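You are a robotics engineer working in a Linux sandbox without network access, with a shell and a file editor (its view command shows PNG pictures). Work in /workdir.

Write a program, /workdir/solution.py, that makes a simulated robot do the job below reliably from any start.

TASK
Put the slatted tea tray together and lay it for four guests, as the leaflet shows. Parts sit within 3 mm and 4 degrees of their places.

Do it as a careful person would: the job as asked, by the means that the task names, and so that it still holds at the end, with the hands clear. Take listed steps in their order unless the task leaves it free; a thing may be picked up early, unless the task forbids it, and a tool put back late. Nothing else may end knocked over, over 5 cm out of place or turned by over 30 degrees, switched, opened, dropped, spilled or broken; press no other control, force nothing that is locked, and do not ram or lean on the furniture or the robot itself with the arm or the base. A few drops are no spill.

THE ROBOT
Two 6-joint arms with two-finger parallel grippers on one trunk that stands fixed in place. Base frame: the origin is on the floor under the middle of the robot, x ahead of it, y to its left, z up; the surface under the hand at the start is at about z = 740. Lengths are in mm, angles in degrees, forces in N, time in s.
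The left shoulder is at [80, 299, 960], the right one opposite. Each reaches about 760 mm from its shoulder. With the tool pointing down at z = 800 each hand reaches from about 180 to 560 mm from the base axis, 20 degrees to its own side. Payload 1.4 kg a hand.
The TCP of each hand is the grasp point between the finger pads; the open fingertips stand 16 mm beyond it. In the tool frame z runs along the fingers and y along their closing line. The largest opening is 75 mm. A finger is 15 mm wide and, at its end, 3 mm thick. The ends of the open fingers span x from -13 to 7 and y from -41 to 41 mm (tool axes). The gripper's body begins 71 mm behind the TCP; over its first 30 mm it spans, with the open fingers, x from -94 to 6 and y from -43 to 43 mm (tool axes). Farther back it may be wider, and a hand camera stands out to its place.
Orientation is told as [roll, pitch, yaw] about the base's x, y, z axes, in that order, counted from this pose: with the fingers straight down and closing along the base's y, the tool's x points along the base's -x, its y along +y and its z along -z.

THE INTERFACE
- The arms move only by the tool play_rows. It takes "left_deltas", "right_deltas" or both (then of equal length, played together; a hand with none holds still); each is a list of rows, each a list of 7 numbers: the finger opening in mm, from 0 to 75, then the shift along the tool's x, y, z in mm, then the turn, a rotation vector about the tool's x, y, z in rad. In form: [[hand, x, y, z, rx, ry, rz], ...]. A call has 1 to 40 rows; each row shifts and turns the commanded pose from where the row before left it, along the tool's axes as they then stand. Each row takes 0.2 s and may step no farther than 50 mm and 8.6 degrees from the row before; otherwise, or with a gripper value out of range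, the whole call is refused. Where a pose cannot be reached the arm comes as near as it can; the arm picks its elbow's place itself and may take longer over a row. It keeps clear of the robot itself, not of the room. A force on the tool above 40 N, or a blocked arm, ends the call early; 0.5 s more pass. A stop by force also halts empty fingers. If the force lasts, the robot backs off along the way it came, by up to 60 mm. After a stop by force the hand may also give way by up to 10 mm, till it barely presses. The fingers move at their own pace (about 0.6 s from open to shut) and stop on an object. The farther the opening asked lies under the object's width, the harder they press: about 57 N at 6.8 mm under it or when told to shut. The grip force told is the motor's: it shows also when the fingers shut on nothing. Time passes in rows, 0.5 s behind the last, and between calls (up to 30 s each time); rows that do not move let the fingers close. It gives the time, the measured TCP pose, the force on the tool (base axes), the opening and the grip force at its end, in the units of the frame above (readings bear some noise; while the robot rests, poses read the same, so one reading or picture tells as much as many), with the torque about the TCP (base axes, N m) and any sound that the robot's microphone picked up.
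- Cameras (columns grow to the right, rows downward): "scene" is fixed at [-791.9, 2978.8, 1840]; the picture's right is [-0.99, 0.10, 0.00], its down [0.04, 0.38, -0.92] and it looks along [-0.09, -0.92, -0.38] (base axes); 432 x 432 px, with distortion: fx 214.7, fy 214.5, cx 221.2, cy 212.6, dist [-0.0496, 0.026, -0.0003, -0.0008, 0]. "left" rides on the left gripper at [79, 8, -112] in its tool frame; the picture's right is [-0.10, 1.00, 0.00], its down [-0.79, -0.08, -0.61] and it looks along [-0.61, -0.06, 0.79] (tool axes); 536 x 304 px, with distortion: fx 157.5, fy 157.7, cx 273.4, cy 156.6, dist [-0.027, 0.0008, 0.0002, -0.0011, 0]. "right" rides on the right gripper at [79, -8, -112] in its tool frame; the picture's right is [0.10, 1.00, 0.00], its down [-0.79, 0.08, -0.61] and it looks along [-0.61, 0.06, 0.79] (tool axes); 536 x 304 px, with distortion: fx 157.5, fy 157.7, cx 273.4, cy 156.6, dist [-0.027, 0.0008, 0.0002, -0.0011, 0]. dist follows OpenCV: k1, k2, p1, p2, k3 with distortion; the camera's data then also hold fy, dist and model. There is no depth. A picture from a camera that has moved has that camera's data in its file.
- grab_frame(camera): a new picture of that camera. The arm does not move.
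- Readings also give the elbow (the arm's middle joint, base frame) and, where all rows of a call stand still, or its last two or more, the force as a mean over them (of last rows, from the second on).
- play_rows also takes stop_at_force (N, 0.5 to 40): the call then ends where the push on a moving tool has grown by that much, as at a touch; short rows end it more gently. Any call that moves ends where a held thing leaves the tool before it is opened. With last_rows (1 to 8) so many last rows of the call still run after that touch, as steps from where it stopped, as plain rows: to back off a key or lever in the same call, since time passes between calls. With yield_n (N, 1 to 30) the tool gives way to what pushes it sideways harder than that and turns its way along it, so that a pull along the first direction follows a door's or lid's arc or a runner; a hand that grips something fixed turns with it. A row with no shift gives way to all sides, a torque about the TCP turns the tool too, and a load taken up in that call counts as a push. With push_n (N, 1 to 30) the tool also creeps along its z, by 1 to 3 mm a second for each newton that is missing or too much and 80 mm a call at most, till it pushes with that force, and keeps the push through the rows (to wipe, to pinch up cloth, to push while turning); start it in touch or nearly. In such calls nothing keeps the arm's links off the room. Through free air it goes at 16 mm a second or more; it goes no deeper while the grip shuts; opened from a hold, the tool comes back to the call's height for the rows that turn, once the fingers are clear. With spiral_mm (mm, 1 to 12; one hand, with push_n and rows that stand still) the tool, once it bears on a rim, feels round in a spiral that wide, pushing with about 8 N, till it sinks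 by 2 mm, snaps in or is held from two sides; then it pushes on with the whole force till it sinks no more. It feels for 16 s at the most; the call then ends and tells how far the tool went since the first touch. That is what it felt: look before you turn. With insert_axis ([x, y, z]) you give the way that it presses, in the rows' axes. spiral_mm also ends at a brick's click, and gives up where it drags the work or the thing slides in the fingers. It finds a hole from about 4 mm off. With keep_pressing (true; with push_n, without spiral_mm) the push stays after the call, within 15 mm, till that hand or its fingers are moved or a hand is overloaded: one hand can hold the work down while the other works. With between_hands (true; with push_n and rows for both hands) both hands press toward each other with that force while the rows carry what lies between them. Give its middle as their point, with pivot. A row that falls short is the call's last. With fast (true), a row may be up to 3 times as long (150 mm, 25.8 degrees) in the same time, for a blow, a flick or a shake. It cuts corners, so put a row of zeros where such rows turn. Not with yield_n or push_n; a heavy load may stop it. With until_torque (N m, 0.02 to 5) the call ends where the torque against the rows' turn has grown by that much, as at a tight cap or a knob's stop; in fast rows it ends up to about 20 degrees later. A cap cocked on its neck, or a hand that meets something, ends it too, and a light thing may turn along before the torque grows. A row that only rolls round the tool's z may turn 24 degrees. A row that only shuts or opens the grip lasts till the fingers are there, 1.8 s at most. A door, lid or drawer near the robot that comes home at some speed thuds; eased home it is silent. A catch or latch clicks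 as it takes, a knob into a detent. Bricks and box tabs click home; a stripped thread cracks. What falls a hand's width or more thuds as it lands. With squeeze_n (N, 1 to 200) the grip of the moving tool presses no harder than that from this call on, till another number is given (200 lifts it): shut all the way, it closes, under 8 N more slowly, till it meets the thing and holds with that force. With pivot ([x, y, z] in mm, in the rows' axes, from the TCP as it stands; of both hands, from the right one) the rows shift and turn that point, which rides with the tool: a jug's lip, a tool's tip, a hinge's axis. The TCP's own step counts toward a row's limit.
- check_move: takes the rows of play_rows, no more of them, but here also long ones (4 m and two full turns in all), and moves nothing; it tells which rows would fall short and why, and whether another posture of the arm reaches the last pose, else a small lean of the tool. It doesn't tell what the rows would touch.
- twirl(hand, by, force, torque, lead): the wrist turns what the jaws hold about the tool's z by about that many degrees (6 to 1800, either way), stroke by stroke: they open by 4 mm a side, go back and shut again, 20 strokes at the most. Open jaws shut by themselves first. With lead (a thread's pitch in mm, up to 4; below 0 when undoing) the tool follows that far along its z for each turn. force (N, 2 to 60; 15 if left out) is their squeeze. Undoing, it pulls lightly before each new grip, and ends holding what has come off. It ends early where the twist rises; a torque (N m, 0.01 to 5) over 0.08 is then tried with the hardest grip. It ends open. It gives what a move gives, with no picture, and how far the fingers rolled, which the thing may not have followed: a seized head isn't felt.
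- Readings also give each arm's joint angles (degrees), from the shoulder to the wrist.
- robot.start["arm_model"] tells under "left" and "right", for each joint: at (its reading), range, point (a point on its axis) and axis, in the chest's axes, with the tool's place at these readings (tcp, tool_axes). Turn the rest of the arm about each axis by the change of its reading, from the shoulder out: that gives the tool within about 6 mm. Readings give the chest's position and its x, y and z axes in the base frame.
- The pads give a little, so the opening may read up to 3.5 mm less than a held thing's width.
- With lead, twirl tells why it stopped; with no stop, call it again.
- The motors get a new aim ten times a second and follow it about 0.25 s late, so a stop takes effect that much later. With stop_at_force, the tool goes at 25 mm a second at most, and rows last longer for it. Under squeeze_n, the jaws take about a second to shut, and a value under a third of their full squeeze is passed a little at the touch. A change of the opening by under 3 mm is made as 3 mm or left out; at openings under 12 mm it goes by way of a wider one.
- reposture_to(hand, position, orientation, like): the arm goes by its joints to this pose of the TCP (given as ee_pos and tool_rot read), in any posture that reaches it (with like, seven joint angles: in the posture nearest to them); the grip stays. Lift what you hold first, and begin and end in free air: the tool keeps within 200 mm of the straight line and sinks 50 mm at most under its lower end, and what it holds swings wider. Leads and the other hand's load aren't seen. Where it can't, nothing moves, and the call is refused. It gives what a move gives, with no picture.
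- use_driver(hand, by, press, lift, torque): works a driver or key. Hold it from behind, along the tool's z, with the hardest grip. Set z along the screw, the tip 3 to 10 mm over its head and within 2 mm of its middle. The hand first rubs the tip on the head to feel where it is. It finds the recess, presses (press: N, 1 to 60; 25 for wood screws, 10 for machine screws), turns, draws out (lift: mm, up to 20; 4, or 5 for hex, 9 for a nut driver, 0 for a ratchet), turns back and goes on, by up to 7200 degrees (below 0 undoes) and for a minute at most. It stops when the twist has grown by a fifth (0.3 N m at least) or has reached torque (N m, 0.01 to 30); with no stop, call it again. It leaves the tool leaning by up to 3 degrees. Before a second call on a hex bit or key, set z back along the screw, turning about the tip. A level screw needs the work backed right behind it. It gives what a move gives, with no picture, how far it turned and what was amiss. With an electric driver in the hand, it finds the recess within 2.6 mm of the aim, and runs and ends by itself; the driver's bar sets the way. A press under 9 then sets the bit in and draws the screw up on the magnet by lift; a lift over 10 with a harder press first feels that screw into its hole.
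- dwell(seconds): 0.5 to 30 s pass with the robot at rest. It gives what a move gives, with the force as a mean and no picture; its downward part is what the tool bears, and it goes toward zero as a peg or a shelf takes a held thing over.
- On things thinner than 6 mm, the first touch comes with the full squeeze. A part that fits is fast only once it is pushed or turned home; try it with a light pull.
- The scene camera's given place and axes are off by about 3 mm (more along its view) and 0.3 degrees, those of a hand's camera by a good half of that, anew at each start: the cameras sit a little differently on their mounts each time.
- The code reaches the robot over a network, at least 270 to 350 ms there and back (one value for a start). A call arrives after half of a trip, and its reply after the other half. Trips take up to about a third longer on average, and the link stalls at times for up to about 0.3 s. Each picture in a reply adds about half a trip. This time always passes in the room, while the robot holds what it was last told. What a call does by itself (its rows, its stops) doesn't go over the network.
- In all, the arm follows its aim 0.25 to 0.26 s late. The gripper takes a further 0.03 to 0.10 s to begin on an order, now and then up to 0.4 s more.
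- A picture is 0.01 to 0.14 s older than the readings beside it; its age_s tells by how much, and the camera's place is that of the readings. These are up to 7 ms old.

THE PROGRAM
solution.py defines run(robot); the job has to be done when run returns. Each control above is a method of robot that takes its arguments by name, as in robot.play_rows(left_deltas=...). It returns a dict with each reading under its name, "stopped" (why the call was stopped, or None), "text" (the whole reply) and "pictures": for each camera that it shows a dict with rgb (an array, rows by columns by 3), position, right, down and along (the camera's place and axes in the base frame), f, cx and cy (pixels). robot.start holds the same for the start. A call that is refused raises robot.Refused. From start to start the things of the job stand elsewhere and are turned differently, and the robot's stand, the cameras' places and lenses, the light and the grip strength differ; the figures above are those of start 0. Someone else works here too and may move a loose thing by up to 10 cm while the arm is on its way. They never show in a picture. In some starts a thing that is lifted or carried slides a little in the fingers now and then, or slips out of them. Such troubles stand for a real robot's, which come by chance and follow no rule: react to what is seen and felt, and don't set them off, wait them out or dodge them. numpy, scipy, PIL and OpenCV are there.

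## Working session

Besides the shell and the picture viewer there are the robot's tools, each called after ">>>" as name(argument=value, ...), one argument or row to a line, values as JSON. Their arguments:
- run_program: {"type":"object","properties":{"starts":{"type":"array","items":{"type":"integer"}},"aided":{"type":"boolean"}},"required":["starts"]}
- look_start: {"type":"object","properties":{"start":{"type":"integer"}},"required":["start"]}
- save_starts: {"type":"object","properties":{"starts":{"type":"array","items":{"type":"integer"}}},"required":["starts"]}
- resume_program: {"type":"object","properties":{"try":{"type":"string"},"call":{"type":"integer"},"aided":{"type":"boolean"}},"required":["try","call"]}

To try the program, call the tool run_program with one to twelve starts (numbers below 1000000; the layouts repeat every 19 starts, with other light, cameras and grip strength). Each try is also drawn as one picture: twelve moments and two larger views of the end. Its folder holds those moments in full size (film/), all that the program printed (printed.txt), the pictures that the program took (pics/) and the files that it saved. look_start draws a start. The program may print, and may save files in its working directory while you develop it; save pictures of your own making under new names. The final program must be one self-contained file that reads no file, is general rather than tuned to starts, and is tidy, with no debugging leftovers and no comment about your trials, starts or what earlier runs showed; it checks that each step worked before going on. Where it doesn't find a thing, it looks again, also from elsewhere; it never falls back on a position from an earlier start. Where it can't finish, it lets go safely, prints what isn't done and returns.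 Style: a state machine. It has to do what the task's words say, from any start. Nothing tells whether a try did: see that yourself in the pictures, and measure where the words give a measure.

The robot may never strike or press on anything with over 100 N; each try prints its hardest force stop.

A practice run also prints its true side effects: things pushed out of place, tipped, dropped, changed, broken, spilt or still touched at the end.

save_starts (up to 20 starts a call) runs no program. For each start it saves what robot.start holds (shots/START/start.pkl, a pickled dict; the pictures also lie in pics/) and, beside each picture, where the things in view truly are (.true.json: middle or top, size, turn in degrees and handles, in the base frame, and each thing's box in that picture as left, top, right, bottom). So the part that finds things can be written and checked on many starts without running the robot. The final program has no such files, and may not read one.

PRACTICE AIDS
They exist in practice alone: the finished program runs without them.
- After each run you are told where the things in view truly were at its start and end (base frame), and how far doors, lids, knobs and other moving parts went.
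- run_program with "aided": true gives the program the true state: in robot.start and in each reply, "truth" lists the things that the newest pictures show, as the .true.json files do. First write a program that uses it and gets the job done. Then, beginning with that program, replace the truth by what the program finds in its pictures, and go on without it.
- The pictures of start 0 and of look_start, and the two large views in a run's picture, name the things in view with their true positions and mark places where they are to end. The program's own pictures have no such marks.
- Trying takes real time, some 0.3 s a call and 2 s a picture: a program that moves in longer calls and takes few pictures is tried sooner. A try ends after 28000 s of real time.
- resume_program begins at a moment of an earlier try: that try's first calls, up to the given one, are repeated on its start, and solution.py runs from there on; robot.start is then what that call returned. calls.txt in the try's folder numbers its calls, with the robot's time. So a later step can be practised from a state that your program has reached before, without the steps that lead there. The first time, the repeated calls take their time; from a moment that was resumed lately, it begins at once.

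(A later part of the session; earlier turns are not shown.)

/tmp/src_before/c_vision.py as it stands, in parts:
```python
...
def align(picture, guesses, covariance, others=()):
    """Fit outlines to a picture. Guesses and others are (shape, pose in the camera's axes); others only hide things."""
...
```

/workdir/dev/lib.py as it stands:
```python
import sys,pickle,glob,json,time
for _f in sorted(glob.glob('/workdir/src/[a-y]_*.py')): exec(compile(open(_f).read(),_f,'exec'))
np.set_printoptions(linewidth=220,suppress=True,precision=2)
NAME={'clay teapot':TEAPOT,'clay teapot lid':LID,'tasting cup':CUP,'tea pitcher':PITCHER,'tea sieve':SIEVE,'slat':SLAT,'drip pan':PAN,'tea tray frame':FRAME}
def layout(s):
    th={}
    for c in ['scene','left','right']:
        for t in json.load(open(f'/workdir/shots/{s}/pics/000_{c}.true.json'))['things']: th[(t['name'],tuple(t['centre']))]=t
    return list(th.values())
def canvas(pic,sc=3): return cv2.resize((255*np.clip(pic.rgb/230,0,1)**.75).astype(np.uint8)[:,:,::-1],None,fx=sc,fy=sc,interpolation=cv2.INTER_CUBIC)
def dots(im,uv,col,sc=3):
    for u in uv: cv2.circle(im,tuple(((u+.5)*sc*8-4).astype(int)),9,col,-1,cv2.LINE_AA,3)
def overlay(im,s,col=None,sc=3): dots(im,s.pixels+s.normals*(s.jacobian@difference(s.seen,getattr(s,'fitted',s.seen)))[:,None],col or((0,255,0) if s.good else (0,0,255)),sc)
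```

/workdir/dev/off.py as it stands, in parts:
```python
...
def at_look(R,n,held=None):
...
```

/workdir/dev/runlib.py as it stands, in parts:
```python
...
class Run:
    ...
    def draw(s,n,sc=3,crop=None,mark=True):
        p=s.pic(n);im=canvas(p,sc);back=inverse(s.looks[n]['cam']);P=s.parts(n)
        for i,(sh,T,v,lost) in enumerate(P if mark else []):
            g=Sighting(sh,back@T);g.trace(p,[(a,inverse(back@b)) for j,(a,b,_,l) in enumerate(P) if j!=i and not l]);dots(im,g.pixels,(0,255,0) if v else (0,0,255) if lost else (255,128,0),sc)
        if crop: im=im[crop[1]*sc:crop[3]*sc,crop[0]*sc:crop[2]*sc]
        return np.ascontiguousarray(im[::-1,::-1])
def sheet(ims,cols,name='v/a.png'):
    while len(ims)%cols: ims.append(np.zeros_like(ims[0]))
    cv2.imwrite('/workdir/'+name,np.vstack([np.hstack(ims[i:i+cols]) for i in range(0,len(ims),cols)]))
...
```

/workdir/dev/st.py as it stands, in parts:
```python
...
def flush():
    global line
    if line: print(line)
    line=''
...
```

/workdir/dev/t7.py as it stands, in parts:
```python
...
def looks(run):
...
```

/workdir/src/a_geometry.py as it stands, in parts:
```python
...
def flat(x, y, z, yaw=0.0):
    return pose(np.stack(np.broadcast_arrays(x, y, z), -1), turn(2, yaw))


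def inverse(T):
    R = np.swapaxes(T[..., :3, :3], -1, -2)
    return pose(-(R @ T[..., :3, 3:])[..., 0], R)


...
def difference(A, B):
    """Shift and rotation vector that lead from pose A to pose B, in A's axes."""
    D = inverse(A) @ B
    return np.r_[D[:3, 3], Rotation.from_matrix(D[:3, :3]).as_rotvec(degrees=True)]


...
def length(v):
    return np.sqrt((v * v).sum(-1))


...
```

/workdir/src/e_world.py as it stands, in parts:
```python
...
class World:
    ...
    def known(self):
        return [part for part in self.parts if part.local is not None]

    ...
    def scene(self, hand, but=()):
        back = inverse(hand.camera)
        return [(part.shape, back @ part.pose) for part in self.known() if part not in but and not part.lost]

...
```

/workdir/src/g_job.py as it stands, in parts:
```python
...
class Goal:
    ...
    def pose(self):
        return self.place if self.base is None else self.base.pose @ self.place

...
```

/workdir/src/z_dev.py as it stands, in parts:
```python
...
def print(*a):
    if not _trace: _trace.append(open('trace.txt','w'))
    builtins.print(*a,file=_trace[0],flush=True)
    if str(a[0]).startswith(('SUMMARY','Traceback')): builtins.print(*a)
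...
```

View /workdir/v/a.png

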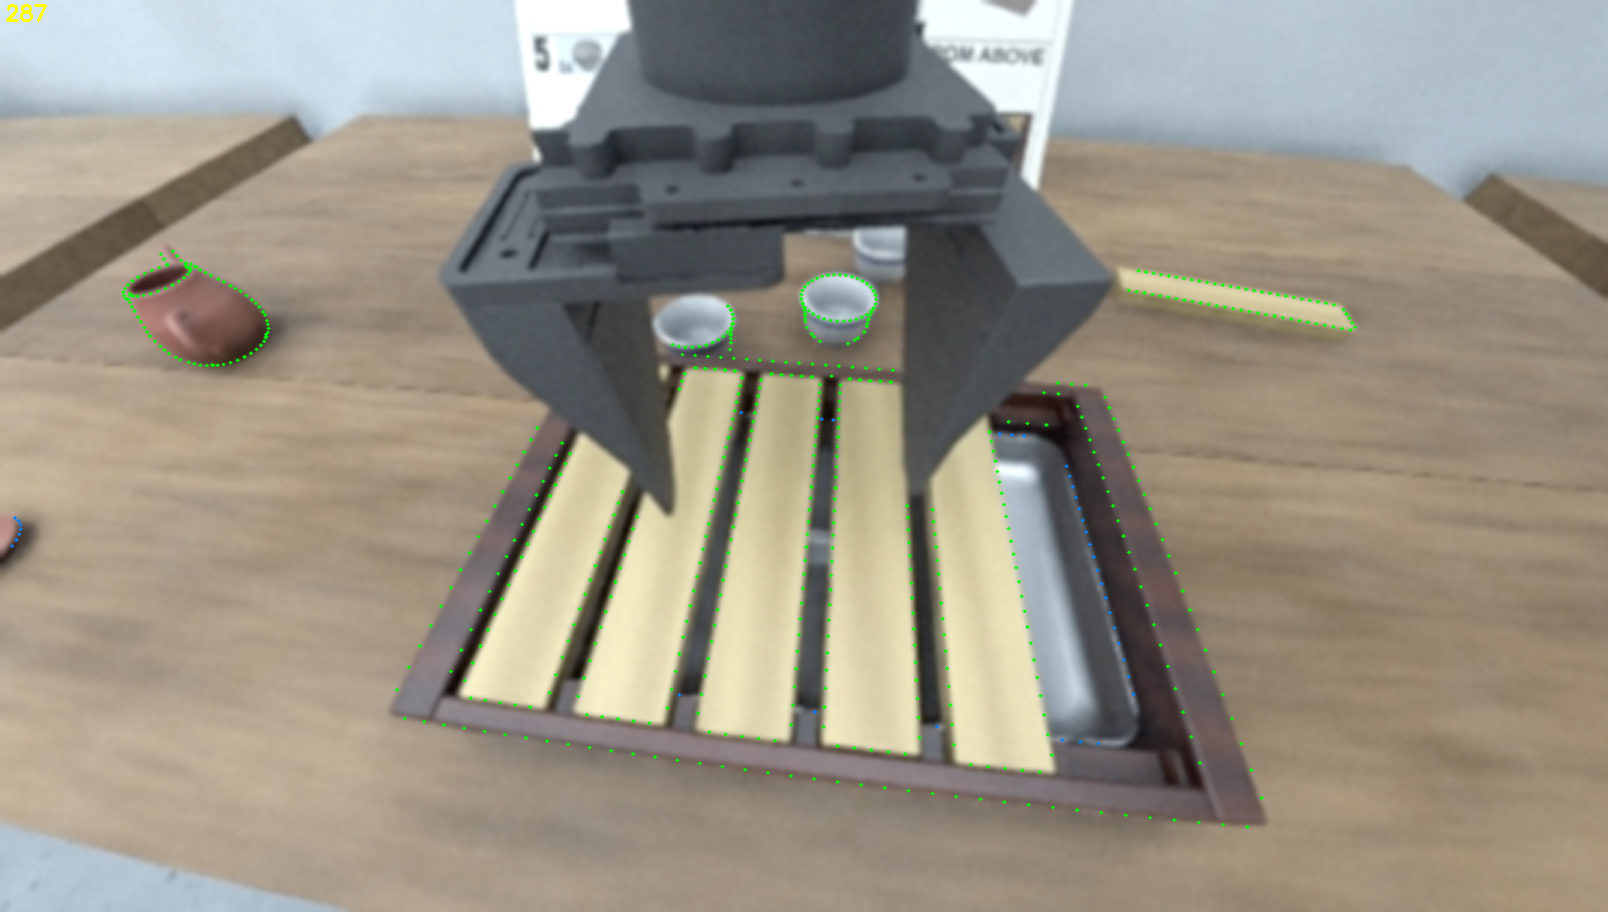

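```bash
cd /workdir/dev; python3 - <<'E'
from runlib import *
R=Run('031_start174')
sheet([R.draw(n,5,(130,50,420,200)) for n in (123,125)],1,'v/b.png')
E
```

```text
(no output)
```

View /workdir/v/b.png

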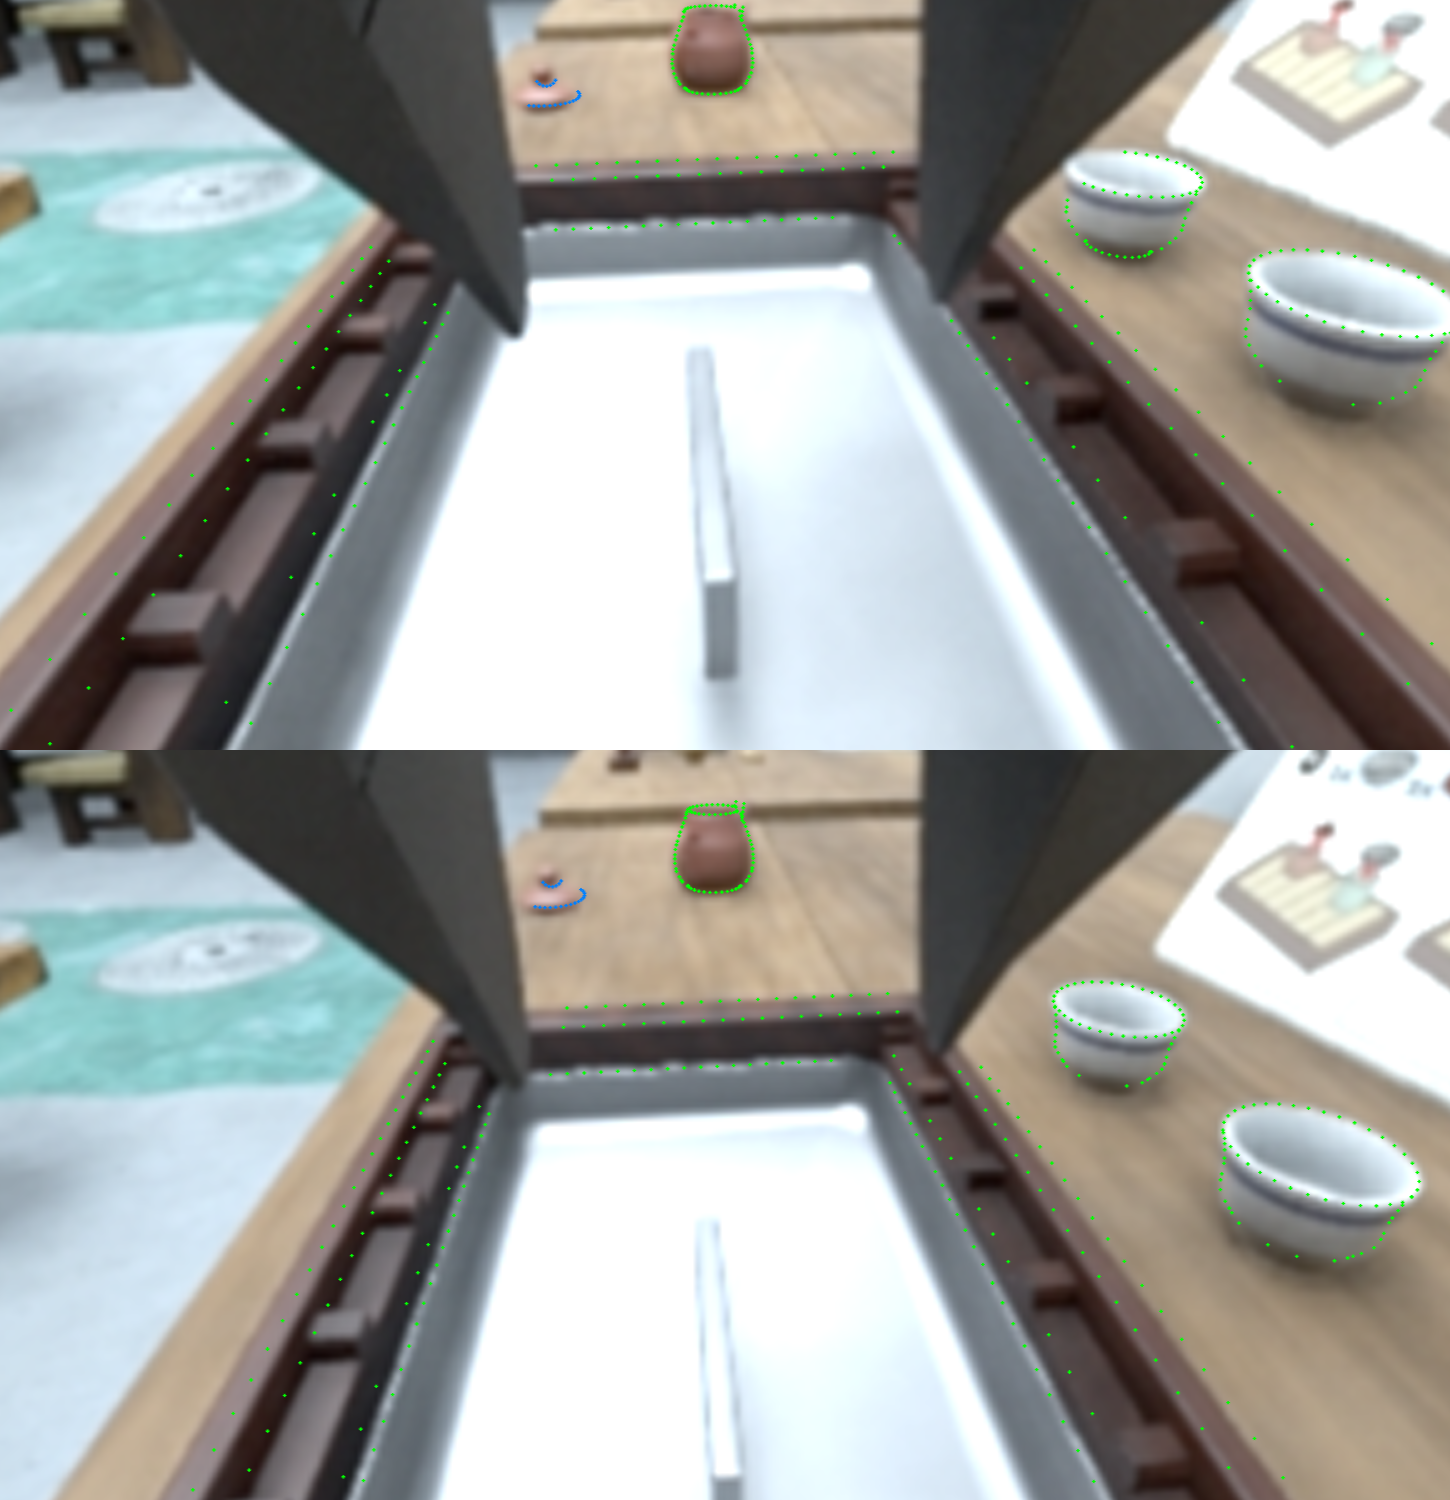

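```bash
cd /workdir/dev; cat > /tmp/f.py <<'E'
import sys;sys.path.insert(0,'/workdir/dev')
from off import *
R=Run(sys.argv[1])
for n in [int(a) for a in sys.argv[2:]]:
    if n not in R.looks: continue
    W,h,pic=at_look(R,n);F=W.frame;back=inverse(h.camera);others=W.scene(h,[F])
    out=[]
    for d in (0,-3,3):
        s,=align(pic,[(FRAME,back@F.pose@flat(0,d,0))],np.diag([1,1,1,.5,.5,.5])**2,others)
        out.append(f"{s.agreement:.2f}/{s.support:.2f}/{s.amount:.0f} {difference(back@F.pose,s.fitted).round(1)}")
    s,=align(pic,[(FRAME,back@F.pose)],np.diag([4,4,3,1,1,2])**2,others)
    out.append(f"wide {s.agreement:.2f}/{s.support:.2f} {difference(back@F.pose,s.fitted).round(1)}")
    print(n,R.looks[n]['state'],' | '.join(out))
E
python3 /tmp/f.py 031_start174 $(seq 1 135)
```

```text
5 survey 0.89/0.76/109 [-1.   1.1 -1.8 -0.3 -0.2 -0.3] | 0.90/0.76/110 [-0.9  0.2 -1.1 -0.5 -0.3 -0.3] | 0.89/0.76/109 [-1.1  1.8 -2.5 -0.  -0.1 -0.2] | wide 0.89/0.76 [-1.5  2.3 -3.3 -0.1 -0.1 -0.2]
7 survey 0.96/0.96/153 [-0.2  1.9 -2.2 -0.3 -0.1 -0.1] | 0.96/0.96/153 [-0.6  1.1 -1.6 -0.4 -0.1 -0.1] | 0.95/0.96/153 [ 0.1  2.6 -2.8 -0.1 -0.1 -0.1] | wide 0.94/0.96 [ 0.5  3.3 -3.7 -0.1 -0.4 -0.3]
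9 survey 0.88/0.50/33 [ 0.8  0.3 -0.5 -0.3 -0.  -0.1] | 0.85/0.49/33 [ 0.6 -2.   0.2 -0.5  0.2 -0.3] | 0.88/0.50/33 [ 1.   2.6 -1.3 -0.1 -0.3  0. ] | wide 0.83/0.46 [ 1.1  3.6 -2.6 -0.  -0.3 -0.2]
11 survey 0.00/1.00/0 [0. 0. 0. 0. 0. 0.] | 0.00/1.00/0 [ 0. -3. -0.  0.  0.  0.] | 0.00/1.00/0 [-0.  3. -0.  0.  0.  0.] | wide 0.00/1.00 [0. 0. 0. 0. 0. 0.]
14 survey 0.94/0.98/118 [-1.   0.1 -1.4  0.  -0.5 -0.1] | 0.94/0.98/116 [-1.  -0.2 -1.2 -0.2 -0.5  0. ] | 0.94/0.98/119 [-1.1  0.5 -1.5  0.3 -0.4 -0.2] | wide 0.94/0.98 [-1.2  0.4 -2.   0.4 -0.5 -0.1]
16 survey 0.93/0.89/130 [-0.6  0.2 -0.4 -0.3 -0.4  0.1] | 0.91/0.87/130 [-1.2 -0.4 -1.1 -0.3 -0.3  0.1] | 0.94/0.92/130 [-0.   0.7  0.3 -0.3 -0.4  0.1] | wide 0.93/0.91 [-0.9 -0.  -0.8 -0.5 -0.4  0.2]
18 survey 0.00/1.00/0 [0. 0. 0. 0. 0. 0.] | 0.00/1.00/0 [ 0. -3.  0.  0.  0.  0.] | 0.00/1.00/0 [0. 3. 0. 0. 0. 0.] | wide 0.00/1.00 [0. 0. 0. 0. 0. 0.]
20 survey 0.00/1.00/0 [0. 0. 0. 0. 0. 0.] | 0.00/1.00/0 [ 0. -3.  0.  0.  0.  0.] | 0.00/1.00/0 [0. 3. 0. 0. 0. 0.] | wide 0.00/1.00 [0. 0. 0. 0. 0. 0.]
23 survey 1.00/1.00/139 [ 0.4  0.7 -1.4 -0.1 -0.1 -0.1] | 1.00/1.00/139 [ 0.4  0.4 -1.1 -0.2  0.  -0.1] | 1.00/1.00/139 [ 0.4  1.  -1.7  0.  -0.2 -0.1] | wide 1.00/1.00 [ 0.5  1.  -1.8 -0.  -0.2 -0.1]
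25 survey 0.91/0.77/127 [-0.6  0.2 -0.7 -0.5 -0.   0. ] | 0.92/0.81/127 [-0.6 -0.1 -0.4 -0.7 -0.   0.1] | 0.89/0.68/126 [-0.7  0.6 -1.  -0.4  0.  -0.1] | wide 0.91/0.76 [-0.7  0.3 -0.8 -0.6  0.   0. ]
27 reach 0.87/0.95/154 [ 1.9  1.3 -1.  -0.   0.1 -0. ] | 0.65/0.03/151 [ 1.1 -2.  -0.5  0.6  0.2  0.3] | 0.87/0.95/155 [ 2.   1.5 -1.1  0.   0.1  0. ] | wide 0.87/0.95 [ 2.7  1.5 -1.4  0.  -0.  -0.1]
29 grasp 0.95/0.99/141 [ 1.5  1.  -0.7  0.1  0.3 -0. ] | 0.94/0.99/141 [ 1.4  0.6 -0.6  0.   0.3 -0.1] | 0.94/0.99/141 [ 1.7  1.3 -0.8  0.2  0.3  0.1] | wide 0.95/0.99 [ 2.3  1.2 -0.9  0.1  0.3 -0. ]
32 grasp 0.94/0.99/140 [ 1.4  0.8 -0.6  0.1  0.2 -0. ] | 0.92/0.99/140 [ 1.3  0.4 -0.5 -0.   0.2 -0.2] | 0.94/0.99/140 [ 1.6  1.2 -0.7  0.1  0.2  0.1] | wide 0.93/0.99 [ 2.1  1.1 -0.8  0.1  0.2 -0.1]
35 grasp 0.92/0.99/141 [ 1.4  0.7 -0.5  0.   0.1 -0.1] | 0.91/0.99/142 [ 1.2  0.3 -0.4 -0.   0.1 -0.2] | 0.94/0.99/141 [ 1.6  1.  -0.7  0.1  0.1  0. ] | wide 0.93/0.99 [ 2.1  0.9 -0.7  0.1  0.1 -0.1]
38 grasp 0.90/0.99/141 [ 1.3  0.7 -0.5  0.   0.1 -0.1] | 0.91/0.99/141 [ 1.2  0.3 -0.4 -0.   0.1 -0.2] | 0.92/0.99/140 [ 1.4  1.1 -0.7  0.1  0.2  0.1] | wide 0.92/0.99 [ 1.9  0.9 -0.7  0.1  0.1 -0.1]
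40 grasp 0.99/1.00/129 [ 0.7  0.5 -0.2  0.2  0.3 -0. ] | 0.99/1.00/131 [ 0.6  0.  -0.1  0.1  0.3 -0.2] | 0.99/1.00/129 [ 0.8  1.  -0.3  0.2  0.3  0.2] | wide 0.99/1.00 [ 1.   0.7 -0.2  0.2  0.3 -0. ]
43 grasp 1.00/1.00/132 [ 0.6  0.5 -0.2  0.1  0.2 -0. ] | 1.00/1.00/132 [ 0.5 -0.  -0.1  0.1  0.2 -0.2] | 0.99/1.00/131 [ 0.7  1.  -0.3  0.2  0.2  0.2] | wide 1.00/1.00 [ 0.9  0.6 -0.3  0.2  0.2 -0. ]
46 grasp 0.99/1.00/127 [ 0.9  0.4 -0.1  0.1  0.1 -0. ] | 0.98/1.00/127 [ 0.8 -0.2 -0.   0.1  0.1 -0.3] | 0.98/1.00/127 [ 0.9  1.  -0.2  0.1  0.1  0.2] | wide 0.99/1.00 [ 1.2  0.6 -0.2  0.1  0.1 -0.1]
49 grasp 0.99/1.00/128 [ 0.8  0.5 -0.2  0.1  0.1 -0.1] | 0.99/1.00/128 [ 0.8 -0.1 -0.1  0.   0.1 -0.3] | 0.99/1.00/128 [ 0.9  1.  -0.3  0.1  0.1  0.2] | wide 0.99/1.00 [ 1.2  0.6 -0.3  0.1  0.1 -0.1]
52 carry 0.94/1.00/129 [ 0.4  0.4 -0.1  0.   0.2  0. ] | 0.93/0.99/129 [ 0.1  0.1 -0.  -0.   0.1 -0. ] | 0.95/1.00/129 [ 0.6  0.7 -0.3  0.1  0.2  0.1] | wide 0.94/0.99 [ 1.   0.5 -0.2  0.1  0.1  0. ]
54 carry 0.00/0.02/4 [0. 0. 0. 0. 0. 0.] | 0.00/0.02/4 [ 0. -3.  0.  0.  0.  0.] | 0.00/0.02/4 [0. 3. 0. 0. 0. 0.] | wide 0.00/0.02 [0. 0. 0. 0. 0. 0.]
56 set_down 0.00/0.03/2 [0. 0. 0. 0. 0. 0.] | 0.00/0.03/2 [ 0. -3.  0.  0.  0.  0.] | 0.00/0.03/2 [-0.  3.  0.  0.  0.  0.] | wide 0.00/0.03 [0. 0. 0. 0. 0. 0.]
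59 set_down 0.00/0.02/4 [0. 0. 0. 0. 0. 0.] | 0.00/0.02/4 [ 0. -3.  0.  0.  0.  0.] | 0.00/0.01/5 [0. 3. 0. 0. 0. 0.] | wide 0.00/0.02 [0. 0. 0. 0. 0. 0.]
62 set_down 0.00/0.02/4 [0. 0. 0. 0. 0. 0.] | 0.00/0.02/4 [ 0. -3.  0.  0.  0.  0.] | 0.00/0.02/4 [0. 3. 0. 0. 0. 0.] | wide 0.00/0.02 [0. 0. 0. 0. 0. 0.]
64 set_down 1.00/1.00/24 [ 0.   0.2 -0.4  0.  -0.1 -0.3] | 1.00/1.00/25 [ 0.  -1.1 -1.   0.5 -0.4  0.2] | 0.00/0.01/5 [0. 3. 0. 0. 0. 0.] | wide 0.98/0.86 [-0.  -3.9  2.8  0.6 -0.1 -0.3]
67 set_down 0.97/0.83/29 [-0.  -0.  -0.2  0.1 -0.1 -0.1] | 1.00/1.00/29 [ 0.  -1.2 -0.7  0.5 -0.3  0.2] | 1.00/1.00/30 [ 0.   1.   0.2 -0.4  0.1 -0.4] | wide 0.97/0.79 [-1.1 -4.4  2.8  0.5 -0.1  0. ]
69 carry 0.00/0.01/5 [0. 0. 0. 0. 0. 0.] | 0.00/0.01/5 [ 0. -3.  0.  0.  0.  0.] | 0.00/0.01/5 [0. 3. 0. 0. 0. 0.] | wide 0.00/0.01 [0. 0. 0. 0. 0. 0.]
71 carry 0.83/0.94/96 [ 0.7  0.2 -0.2  0.   0.  -0.2] | 0.83/0.94/95 [ 0.6 -0.8  0.2 -0.1 -0.1 -0.5] | 0.83/0.93/96 [ 0.8  1.3 -0.6  0.1  0.1  0.2] | wide 0.85/0.93 [ 1.4  0.1 -0.2  0.  -0.1 -0.3]
73 set_aside 0.99/0.99/93 [-0.2 -0.2  0.2 -0.   0.2  0. ] | 0.97/0.74/90 [-0.6 -2.8  0.6 -0.   0.1 -0.1] | 0.99/0.99/93 [ 0.3  1.6 -0.4  0.2  0.3  0.6] | wide 0.99/0.99 [-0.6 -1.1  0.5 -0.2  0.1 -0.3]
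76 set_aside 0.97/0.93/89 [-0.1 -0.1  0.1 -0.1  0.1  0. ] | 0.96/0.87/88 [-0.7 -1.9  0.7 -0.3  0.  -0.6] | 0.96/0.93/91 [ 0.3  1.7 -0.5  0.2  0.2  0.6] | wide 0.96/0.93 [-0.   0.5 -0.2  0.1  0.2  0.2]
78 set_aside 0.99/0.90/93 [-0.4 -0.3  0.1 -0.   0.2 -0.1] | 0.98/0.68/91 [-0.6 -2.8  0.4 -0.   0.2 -0.2] | 0.99/0.98/94 [-0.2  1.3 -0.3  0.1  0.3  0.5] | wide 0.99/0.90 [-0.7 -1.5  0.4 -0.2  0.2 -0.5]
82 check 0.83/0.85/103 [ 0.3 -0.1 -0.  -0.1 -0.2 -0.2] | 0.80/0.31/102 [ 0.  -2.7  0.5  0.2 -0.2 -0.1] | 0.84/0.88/104 [ 0.6  1.7 -1.   0.1  0.1  0.1] | wide 0.82/0.85 [ 0.2 -1.3  0.5 -0.3 -0.3 -0.4]
84 check 0.85/0.80/105 [ 0.2 -0.3 -0.1  0.1 -0.2  0.1] | 0.85/0.81/106 [-0.2 -2.5  0.8  0.2 -0.3  0.1] | 0.85/0.82/109 [ 0.7  1.9 -1.  -0.  -0.1  0.1] | wide 0.86/0.82 [ 0.1 -1.2  0.2  0.2 -0.2  0.1]
86 reach 0.90/0.86/99 [ 0.3 -0.3  0.   0.1 -0.2  0.1] | 0.87/0.82/99 [-0.2 -2.4  0.8  0.2 -0.3  0.1] | 0.89/0.86/102 [ 0.8  1.9 -0.9 -0.1 -0.2  0.1] | wide 0.87/0.82 [ 0.1 -1.2  0.3  0.2 -0.2  0.1]
88 grasp 0.82/0.77/95 [ 0.2  0.  -0.2 -0.1  0.  -0.2] | 0.82/0.78/96 [-0.1 -2.5  0.4  0.  -0.  -0.2] | 0.85/0.80/98 [ 0.6  2.5 -0.8 -0.2  0.1 -0.3] | wide 0.91/0.87 [ 0.3  0.7 -0.  -0.5 -0.  -0.6]
91 grasp 0.83/0.79/98 [ 0.1 -0.  -0.   0.1  0.1 -0.1] | 0.83/0.78/98 [-0.2 -2.6  0.5  0.2  0.  -0. ] | 0.83/0.78/98 [ 0.5  2.5 -0.5 -0.1  0.1 -0.2] | wide 0.84/0.80 [ 0.   0.1  0.1 -0.1  0.1 -0.4]
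93 grasp 0.99/0.97/87 [-0.8 -0.4  0.4 -0.1  0.1 -0.1] | 0.99/0.97/86 [-1.  -3.1  0.7 -0.   0.1 -0. ] | 1.00/1.00/88 [-0.7  2.4  0.1 -0.2  0.2 -0.1] | wide 0.99/0.97 [-1.2 -3.2  0.9 -0.1  0.  -0.2]
96 grasp 0.98/0.97/89 [-0.8 -0.4  0.5 -0.   0.1 -0. ] | 0.97/0.96/88 [-1.  -3.   0.9  0.1  0.   0. ] | 0.95/0.09/93 [-0.6  2.4  0.2 -0.1  0.1 -0.1] | wide 0.97/0.96 [-1.2 -3.1  1.  -0.   0.  -0.1]
99 grasp 0.98/0.97/87 [-0.7 -0.3  0.3 -0.   0.1 -0. ] | 0.97/0.95/86 [-1.  -3.   0.6  0.   0.   0. ] | 0.96/0.95/87 [-0.6  2.4  0.1 -0.2  0.2 -0.1] | wide 0.95/0.85 [-1.1 -3.1  0.7  0.   0.  -0.1]
102 grasp 1.00/1.00/84 [-0.8 -0.2  0.3 -0.1  0.1 -0. ] | 1.00/1.00/84 [-1.  -2.9  0.6  0.   0.1 -0. ] | 0.99/0.15/88 [-0.6  2.5  0.1 -0.2  0.2 -0.1] | wide 1.00/1.00 [-1.1 -2.1  0.6 -0.1  0.1 -0.1]
105 carry 0.81/0.76/83 [ 0.  -0.  -0.1 -0.   0.1 -0.1] | 0.78/0.26/84 [-0.4 -2.6  0.4  0.1 -0.  -0.2] | 0.80/0.77/85 [ 0.7  2.  -0.8  0.2  0.1  0.3] | wide 0.81/0.90 [-0.  -0.5  0.  -0.   0.  -0.3]
107 carry 0.00/1.00/0 [0. 0. 0. 0. 0. 0.] | 0.00/1.00/0 [ 0. -3.  0.  0.  0.  0.] | 0.00/1.00/0 [-0.  3.  0.  0.  0.  0.] | wide 0.00/1.00 [0. 0. 0. 0. 0. 0.]
109 set_down 0.00/1.00/0 [0. 0. 0. 0. 0. 0.] | 0.00/1.00/0 [ 0. -3.  0.  0.  0.  0.] | 0.00/1.00/0 [0. 3. 0. 0. 0. 0.] | wide 0.00/1.00 [0. 0. 0. 0. 0. 0.]
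112 set_down 0.00/1.00/0 [0. 0. 0. 0. 0. 0.] | 0.00/1.00/0 [ 0. -3.  0.  0.  0.  0.] | 0.00/1.00/0 [0. 3. 0. 0. 0. 0.] | wide 0.00/1.00 [0. 0. 0. 0. 0. 0.]
114 set_down 0.73/0.66/97 [ 0.1 -0.3 -0.2  0.1 -0.1  0. ] | 0.91/0.78/100 [-0.  -3.7  2.3 -0.2 -0.1 -0. ] | 0.72/0.64/98 [-0.   0.6 -0.2 -0.5 -0.1 -0. ] | wide 0.91/0.78 [ 0.  -3.7  2.3 -0.3 -0.1  0. ]
117 set_down 0.71/0.67/99 [ 0.1  0.  -0.1 -0.  -0.1 -0. ] | 0.95/0.95/99 [-0.  -3.8  2.5 -0.2 -0.   0. ] | 0.70/0.65/100 [-0.   0.8 -0.1 -0.6 -0.1 -0. ] | wide 0.93/0.88 [-0.4 -3.8  2.5 -0.1 -0.   0. ]
119 set_down 0.73/0.63/117 [-0.2 -0.4  0.2  0.1 -0.   0.1] | 0.95/0.93/117 [ 0.  -2.8  2.1 -0.6 -0.1  0.1] | 0.74/0.64/117 [-0.   0.3  0.2 -0.1 -0.1 -0. ] | wide 0.95/0.93 [ 0.6 -2.6  2.1 -0.7 -0.1  0.1]
123 check 0.74/0.59/126 [-2.2  0.1 -1.5  0.3  0.2  0.2] | 0.97/0.94/129 [ 1.1 -3.7  1.8  0.1 -0.5  0. ] | 0.74/0.59/128 [-2.4  0.3 -1.5  0.1  0.1  0.1] | wide 0.96/0.93 [ 2.9 -3.7  1.9  0.3 -0.4  0. ]
125 check 0.70/0.47/130 [-2.4  0.3 -2.7  0.1  0.3  0.1] | 0.96/0.94/131 [ 1.6 -3.4  2.1  0.1 -0.8 -0.1] | 0.57/0.46/129 [ 1.1  4.2  1.8 -0.1 -0.8 -0.2] | wide 0.96/0.93 [ 3.1 -3.4  2.2  0.2 -0.6 -0.1]
127 reach 0.00/1.00/0 [0. 0. 0. 0. 0. 0.] | 0.00/1.00/0 [ 0. -3.  0.  0.  0.  0.] | 0.00/1.00/0 [-0.  3.  0.  0.  0.  0.] | wide 0.00/1.00 [0. 0. 0. 0. 0. 0.]
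129 grasp 0.00/1.00/0 [0. 0. 0. 0. 0. 0.] | 0.00/1.00/0 [ 0. -3.  0.  0.  0.  0.] | 0.00/1.00/0 [0. 3. 0. 0. 0. 0.] | wide 0.00/1.00 [0. 0. 0. 0. 0. 0.]
131 grasp 0.00/1.00/0 [0. 0. 0. 0. 0. 0.] | 0.00/1.00/0 [ 0. -3.  0.  0.  0.  0.] | 0.00/1.00/0 [0. 3. 0. 0. 0. 0.] | wide 0.00/1.00 [0. 0. 0. 0. 0. 0.]
134 grasp 0.00/1.00/0 [0. 0. 0. 0. 0. 0.] | 0.00/1.00/0 [ 0. -3.  0.  0.  0.  0.] | 0.00/1.00/0 [0. 3. 0. 0. 0. 0.] | wide 0.00/1.00 [0. 0. 0. 0. 0. 0.]
```

```bash
cd /workdir/dev; cat > lock.py <<'E'
# looks at which a wide fit agrees clearly better than the tracked pose
from off import *
import os
for name in sorted(os.listdir('/workdir/runs')):
    if not name.startswith(tuple(sys.argv[1:])): continue
    R=Run(name);out=[];N=0
    for n,l in R.looks.items():
        if l['state'] not in('set_down','check','inspect'): continue
        W,h,pic=at_look(R,n);back=inverse(h.camera)
        for F in W.known():
            if not F.in_view or length((back@F.pose)[:3,3])>300 or F.shape is SLAT: continue
            others=W.scene(h,[F])
            s,=align(pic,[(F.shape,back@F.pose)],np.diag([.5,.5,.4,.3,.3,.3])**2,others);N+=1
            if s.agreement>0.87 or s.amount<15: continue
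            w,=align(pic,[(F.shape,back@F.pose)],np.diag([4,4,3,1,1,2])**2,others)
            if w.agreement>s.agreement+0.1: out.append(f"{n}{l['state'][0]} {F.shape.name} {s.agreement:.2f}>{w.agreement:.2f}/{s.amount:.0f} {difference(back@F.pose,w.fitted)[:3].round(1)}")
    print(name,N,len(out));[print('   ',o) for o in out[:14]];sys.stdout.flush()
E
(timeout 560 python3 lock.py 031_start174 031_start189 031_start161 031_start172 > /tmp/l1.txt &  timeout 560 python3 lock.py 030_start159 031_start185 031_start187 031_start173 > /tmp/l2.txt; wait); cat /tmp/l1.txt /tmp/l2.txt
```

```text
031_start161 609 12
    507c pitcher 0.82>0.93/66 [ 1.6 -1.3  0.9]
    525s teapot 0.73>0.86/48 [-2.2  0.  -2.8]
    608s lid 0.81>1.00/25 [ 1.3  0.7 -0.9]
    614s lid 0.85>1.00/25 [ 1.3  0.9 -1.1]
    763s lid 0.75>0.86/28 [-0.6  4.6 -3.3]
    769s lid 0.75>0.89/28 [-0.4  4.3 -3. ]
    771s lid 0.70>0.88/26 [-0.6  5.  -3.3]
    820c lid 0.71>0.85/34 [ 2.5  1.8 -2.3]
    839s pitcher 0.62>0.81/21 [ 0.1 -1.  -3.3]
    841s pitcher 0.59>0.83/22 [ 0.4 -1.3 -6. ]
    845c pitcher 0.63>0.74/19 [-0.1 -0.1 -2.3]
    884c pitcher 0.60>0.80/30 [ 0.9 -1.9  0.6]
031_start172 340 8
    34s cup 0.83>0.93/29 [ 0.8 -0.  -0.8]
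    483s pitcher 0.50>0.62/64 [ 0.7 -0.3 -1.5]
    528c pitcher 0.63>0.79/27 [-1.4 -1.4 -2. ]
    543s lid 0.81>0.92/36 [ 2.8  1.7 -3.2]
    545s pitcher 0.72>0.83/25 [-0.2 -1.   0. ]
    573s pitcher 0.60>0.77/15 [-1.1  0.6 -0.4]
    623s teapot 0.66>0.79/25 [ 1.9 -1.5 -2.1]
    669i frame 0.82>0.95/90 [-0.4 -2.9  0.4]
031_start174 661 24
    114s frame 0.72>0.91/97 [ 0.  -3.7  2.3]
    114s cup 0.53>0.75/48 [ 3.6 -0.8  1.1]
    117s frame 0.71>0.93/99 [-0.4 -3.8  2.5]
    117s cup 0.56>0.67/49 [ 1.8 -0.7  0.1]
    119s frame 0.71>0.95/117 [ 0.6 -2.6  2.1]
    119s cup 0.78>0.91/41 [ 5.5  0.3 -3.2]
    119s cup 0.57>0.67/35 [ 7.1 -2.5 -1.9]
    123c frame 0.73>0.96/127 [ 2.9 -3.7  1.9]
    125c frame 0.76>0.96/131 [ 3.1 -3.4  2.2]
    900s pitcher 0.63>0.73/57 [-0.4 -1.  -1.1]
    919c lid 0.85>0.97/39 [ 2.8 -0.1 -3.6]
    949c pitcher 0.62>0.80/34 [ 3.6  0.2 -4.4]
    1007s lid 0.73>1.00/18 [ 3.3  2.7 -2.4]
    1010s lid 0.67>0.84/15 [ 3.7  3.2 -2.3]
031_start189 425 7
    660s lid 0.75>0.85/20 [ 1.5  2.2 -2. ]
    666s lid 0.75>0.90/20 [ 1.7  2.5 -2.2]
    682s lid 0.75>0.85/20 [ 1.2  2.3 -2. ]
    734c pitcher 0.60>0.95/32 [-0.7 -0.8  0.4]
    736c pitcher 0.67>0.95/38 [-0.7 -1.1  0.9]
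    792c pitcher 0.56>0.67/16 [1.  0.6 0.7]
    796i pitcher 0.60>0.84/37 [-0.2 -0.2  0.1]
030_start159 564 19
    633c pitcher 0.86>1.00/76 [ 1.9 -0.8  1.4]
    709s lid 0.72>0.94/25 [ 2.1  1.1 -1.7]
    714s lid 0.74>0.94/25 [ 1.   0.9 -1.9]
    724s sieve 0.68>0.86/43 [-0.1  6.3  3.3]
    726s lid 0.74>0.94/25 [ 1.9  1.3 -2.2]
    772c lid 0.69>0.86/35 [ 2.9 -0.4 -3.3]
    839s cup 0.53>0.65/26 [-1.5 -0.6  1.6]
    843c lid 0.77>0.87/30 [ 0.3  0.7 -0.6]
    867s pitcher 0.61>0.72/28 [ 1.8 -2.6 -7.7]
    869s teapot 0.54>0.72/19 [ 1.9 -0.4 -1.9]
    876s teapot 0.74>0.91/17 [-0.1 -0.9 -0.7]
    876s cup 0.64>0.77/25 [0.1 1.2 0.7]
    908s cup 0.74>0.94/19 [ 2.2 -0.7  0.3]
    912s cup 0.82>0.95/23 [ 0.3  0.1 -0.4]
031_start173 449 5
    45s cup 0.82>0.95/60 [ 0.9 -0.  -1.1]
    51s cup 0.82>0.92/60 [ 0.8  0.  -0.9]
    576c pitcher 0.85>0.95/59 [ 2.5 -1.1  1.1]
    645c cup 0.52>0.71/40 [ 2.1 -0.8 -1.4]
    773s pitcher 0.64>0.82/21 [-0.2  0.  -0.2]
031_start185 309 7
    546c pitcher 0.82>0.93/71 [ 1.8 -0.5  0.9]
    642s pitcher 0.72>0.84/28 [-2.2 -0.2 -1.7]
    669c pitcher 0.78>0.91/45 [-1.7 -1.5 -0.9]
    720s teapot 0.70>0.81/23 [ 2.6 -1.2 -2. ]
    728c teapot 0.85>0.98/20 [ 1.2 -0.8 -1.1]
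    779i pitcher 0.71>0.81/41 [-0.6 -1.  -1.7]
    781i frame 0.86>0.96/97 [-0.2 -3.2  0.7]
031_start187 313 10
    443s frame 0.81>0.93/52 [-4.7  1.5 -5.1]
    446s frame 0.74>0.94/54 [-4.8  1.5 -5.2]
    446s pitcher 0.56>0.71/39 [3.5 0.6 0.7]
    449s frame 0.77>0.91/53 [-4.9  1.5 -5.3]
    449s pitcher 0.51>0.64/41 [3.8 0.1 0.8]
    518s lid 0.78>1.00/27 [-3.7  2.  -3.8]
    520s lid 0.81>0.96/27 [-4.1  2.4 -4. ]
    524c lid 0.86>1.00/21 [-2.1  1.5 -2.7]
    638s pitcher 0.55>0.70/22 [1.1 0.3 1.2]
    648i pitcher 0.85>0.97/34 [-0.4 -0.7 -0.8]
```

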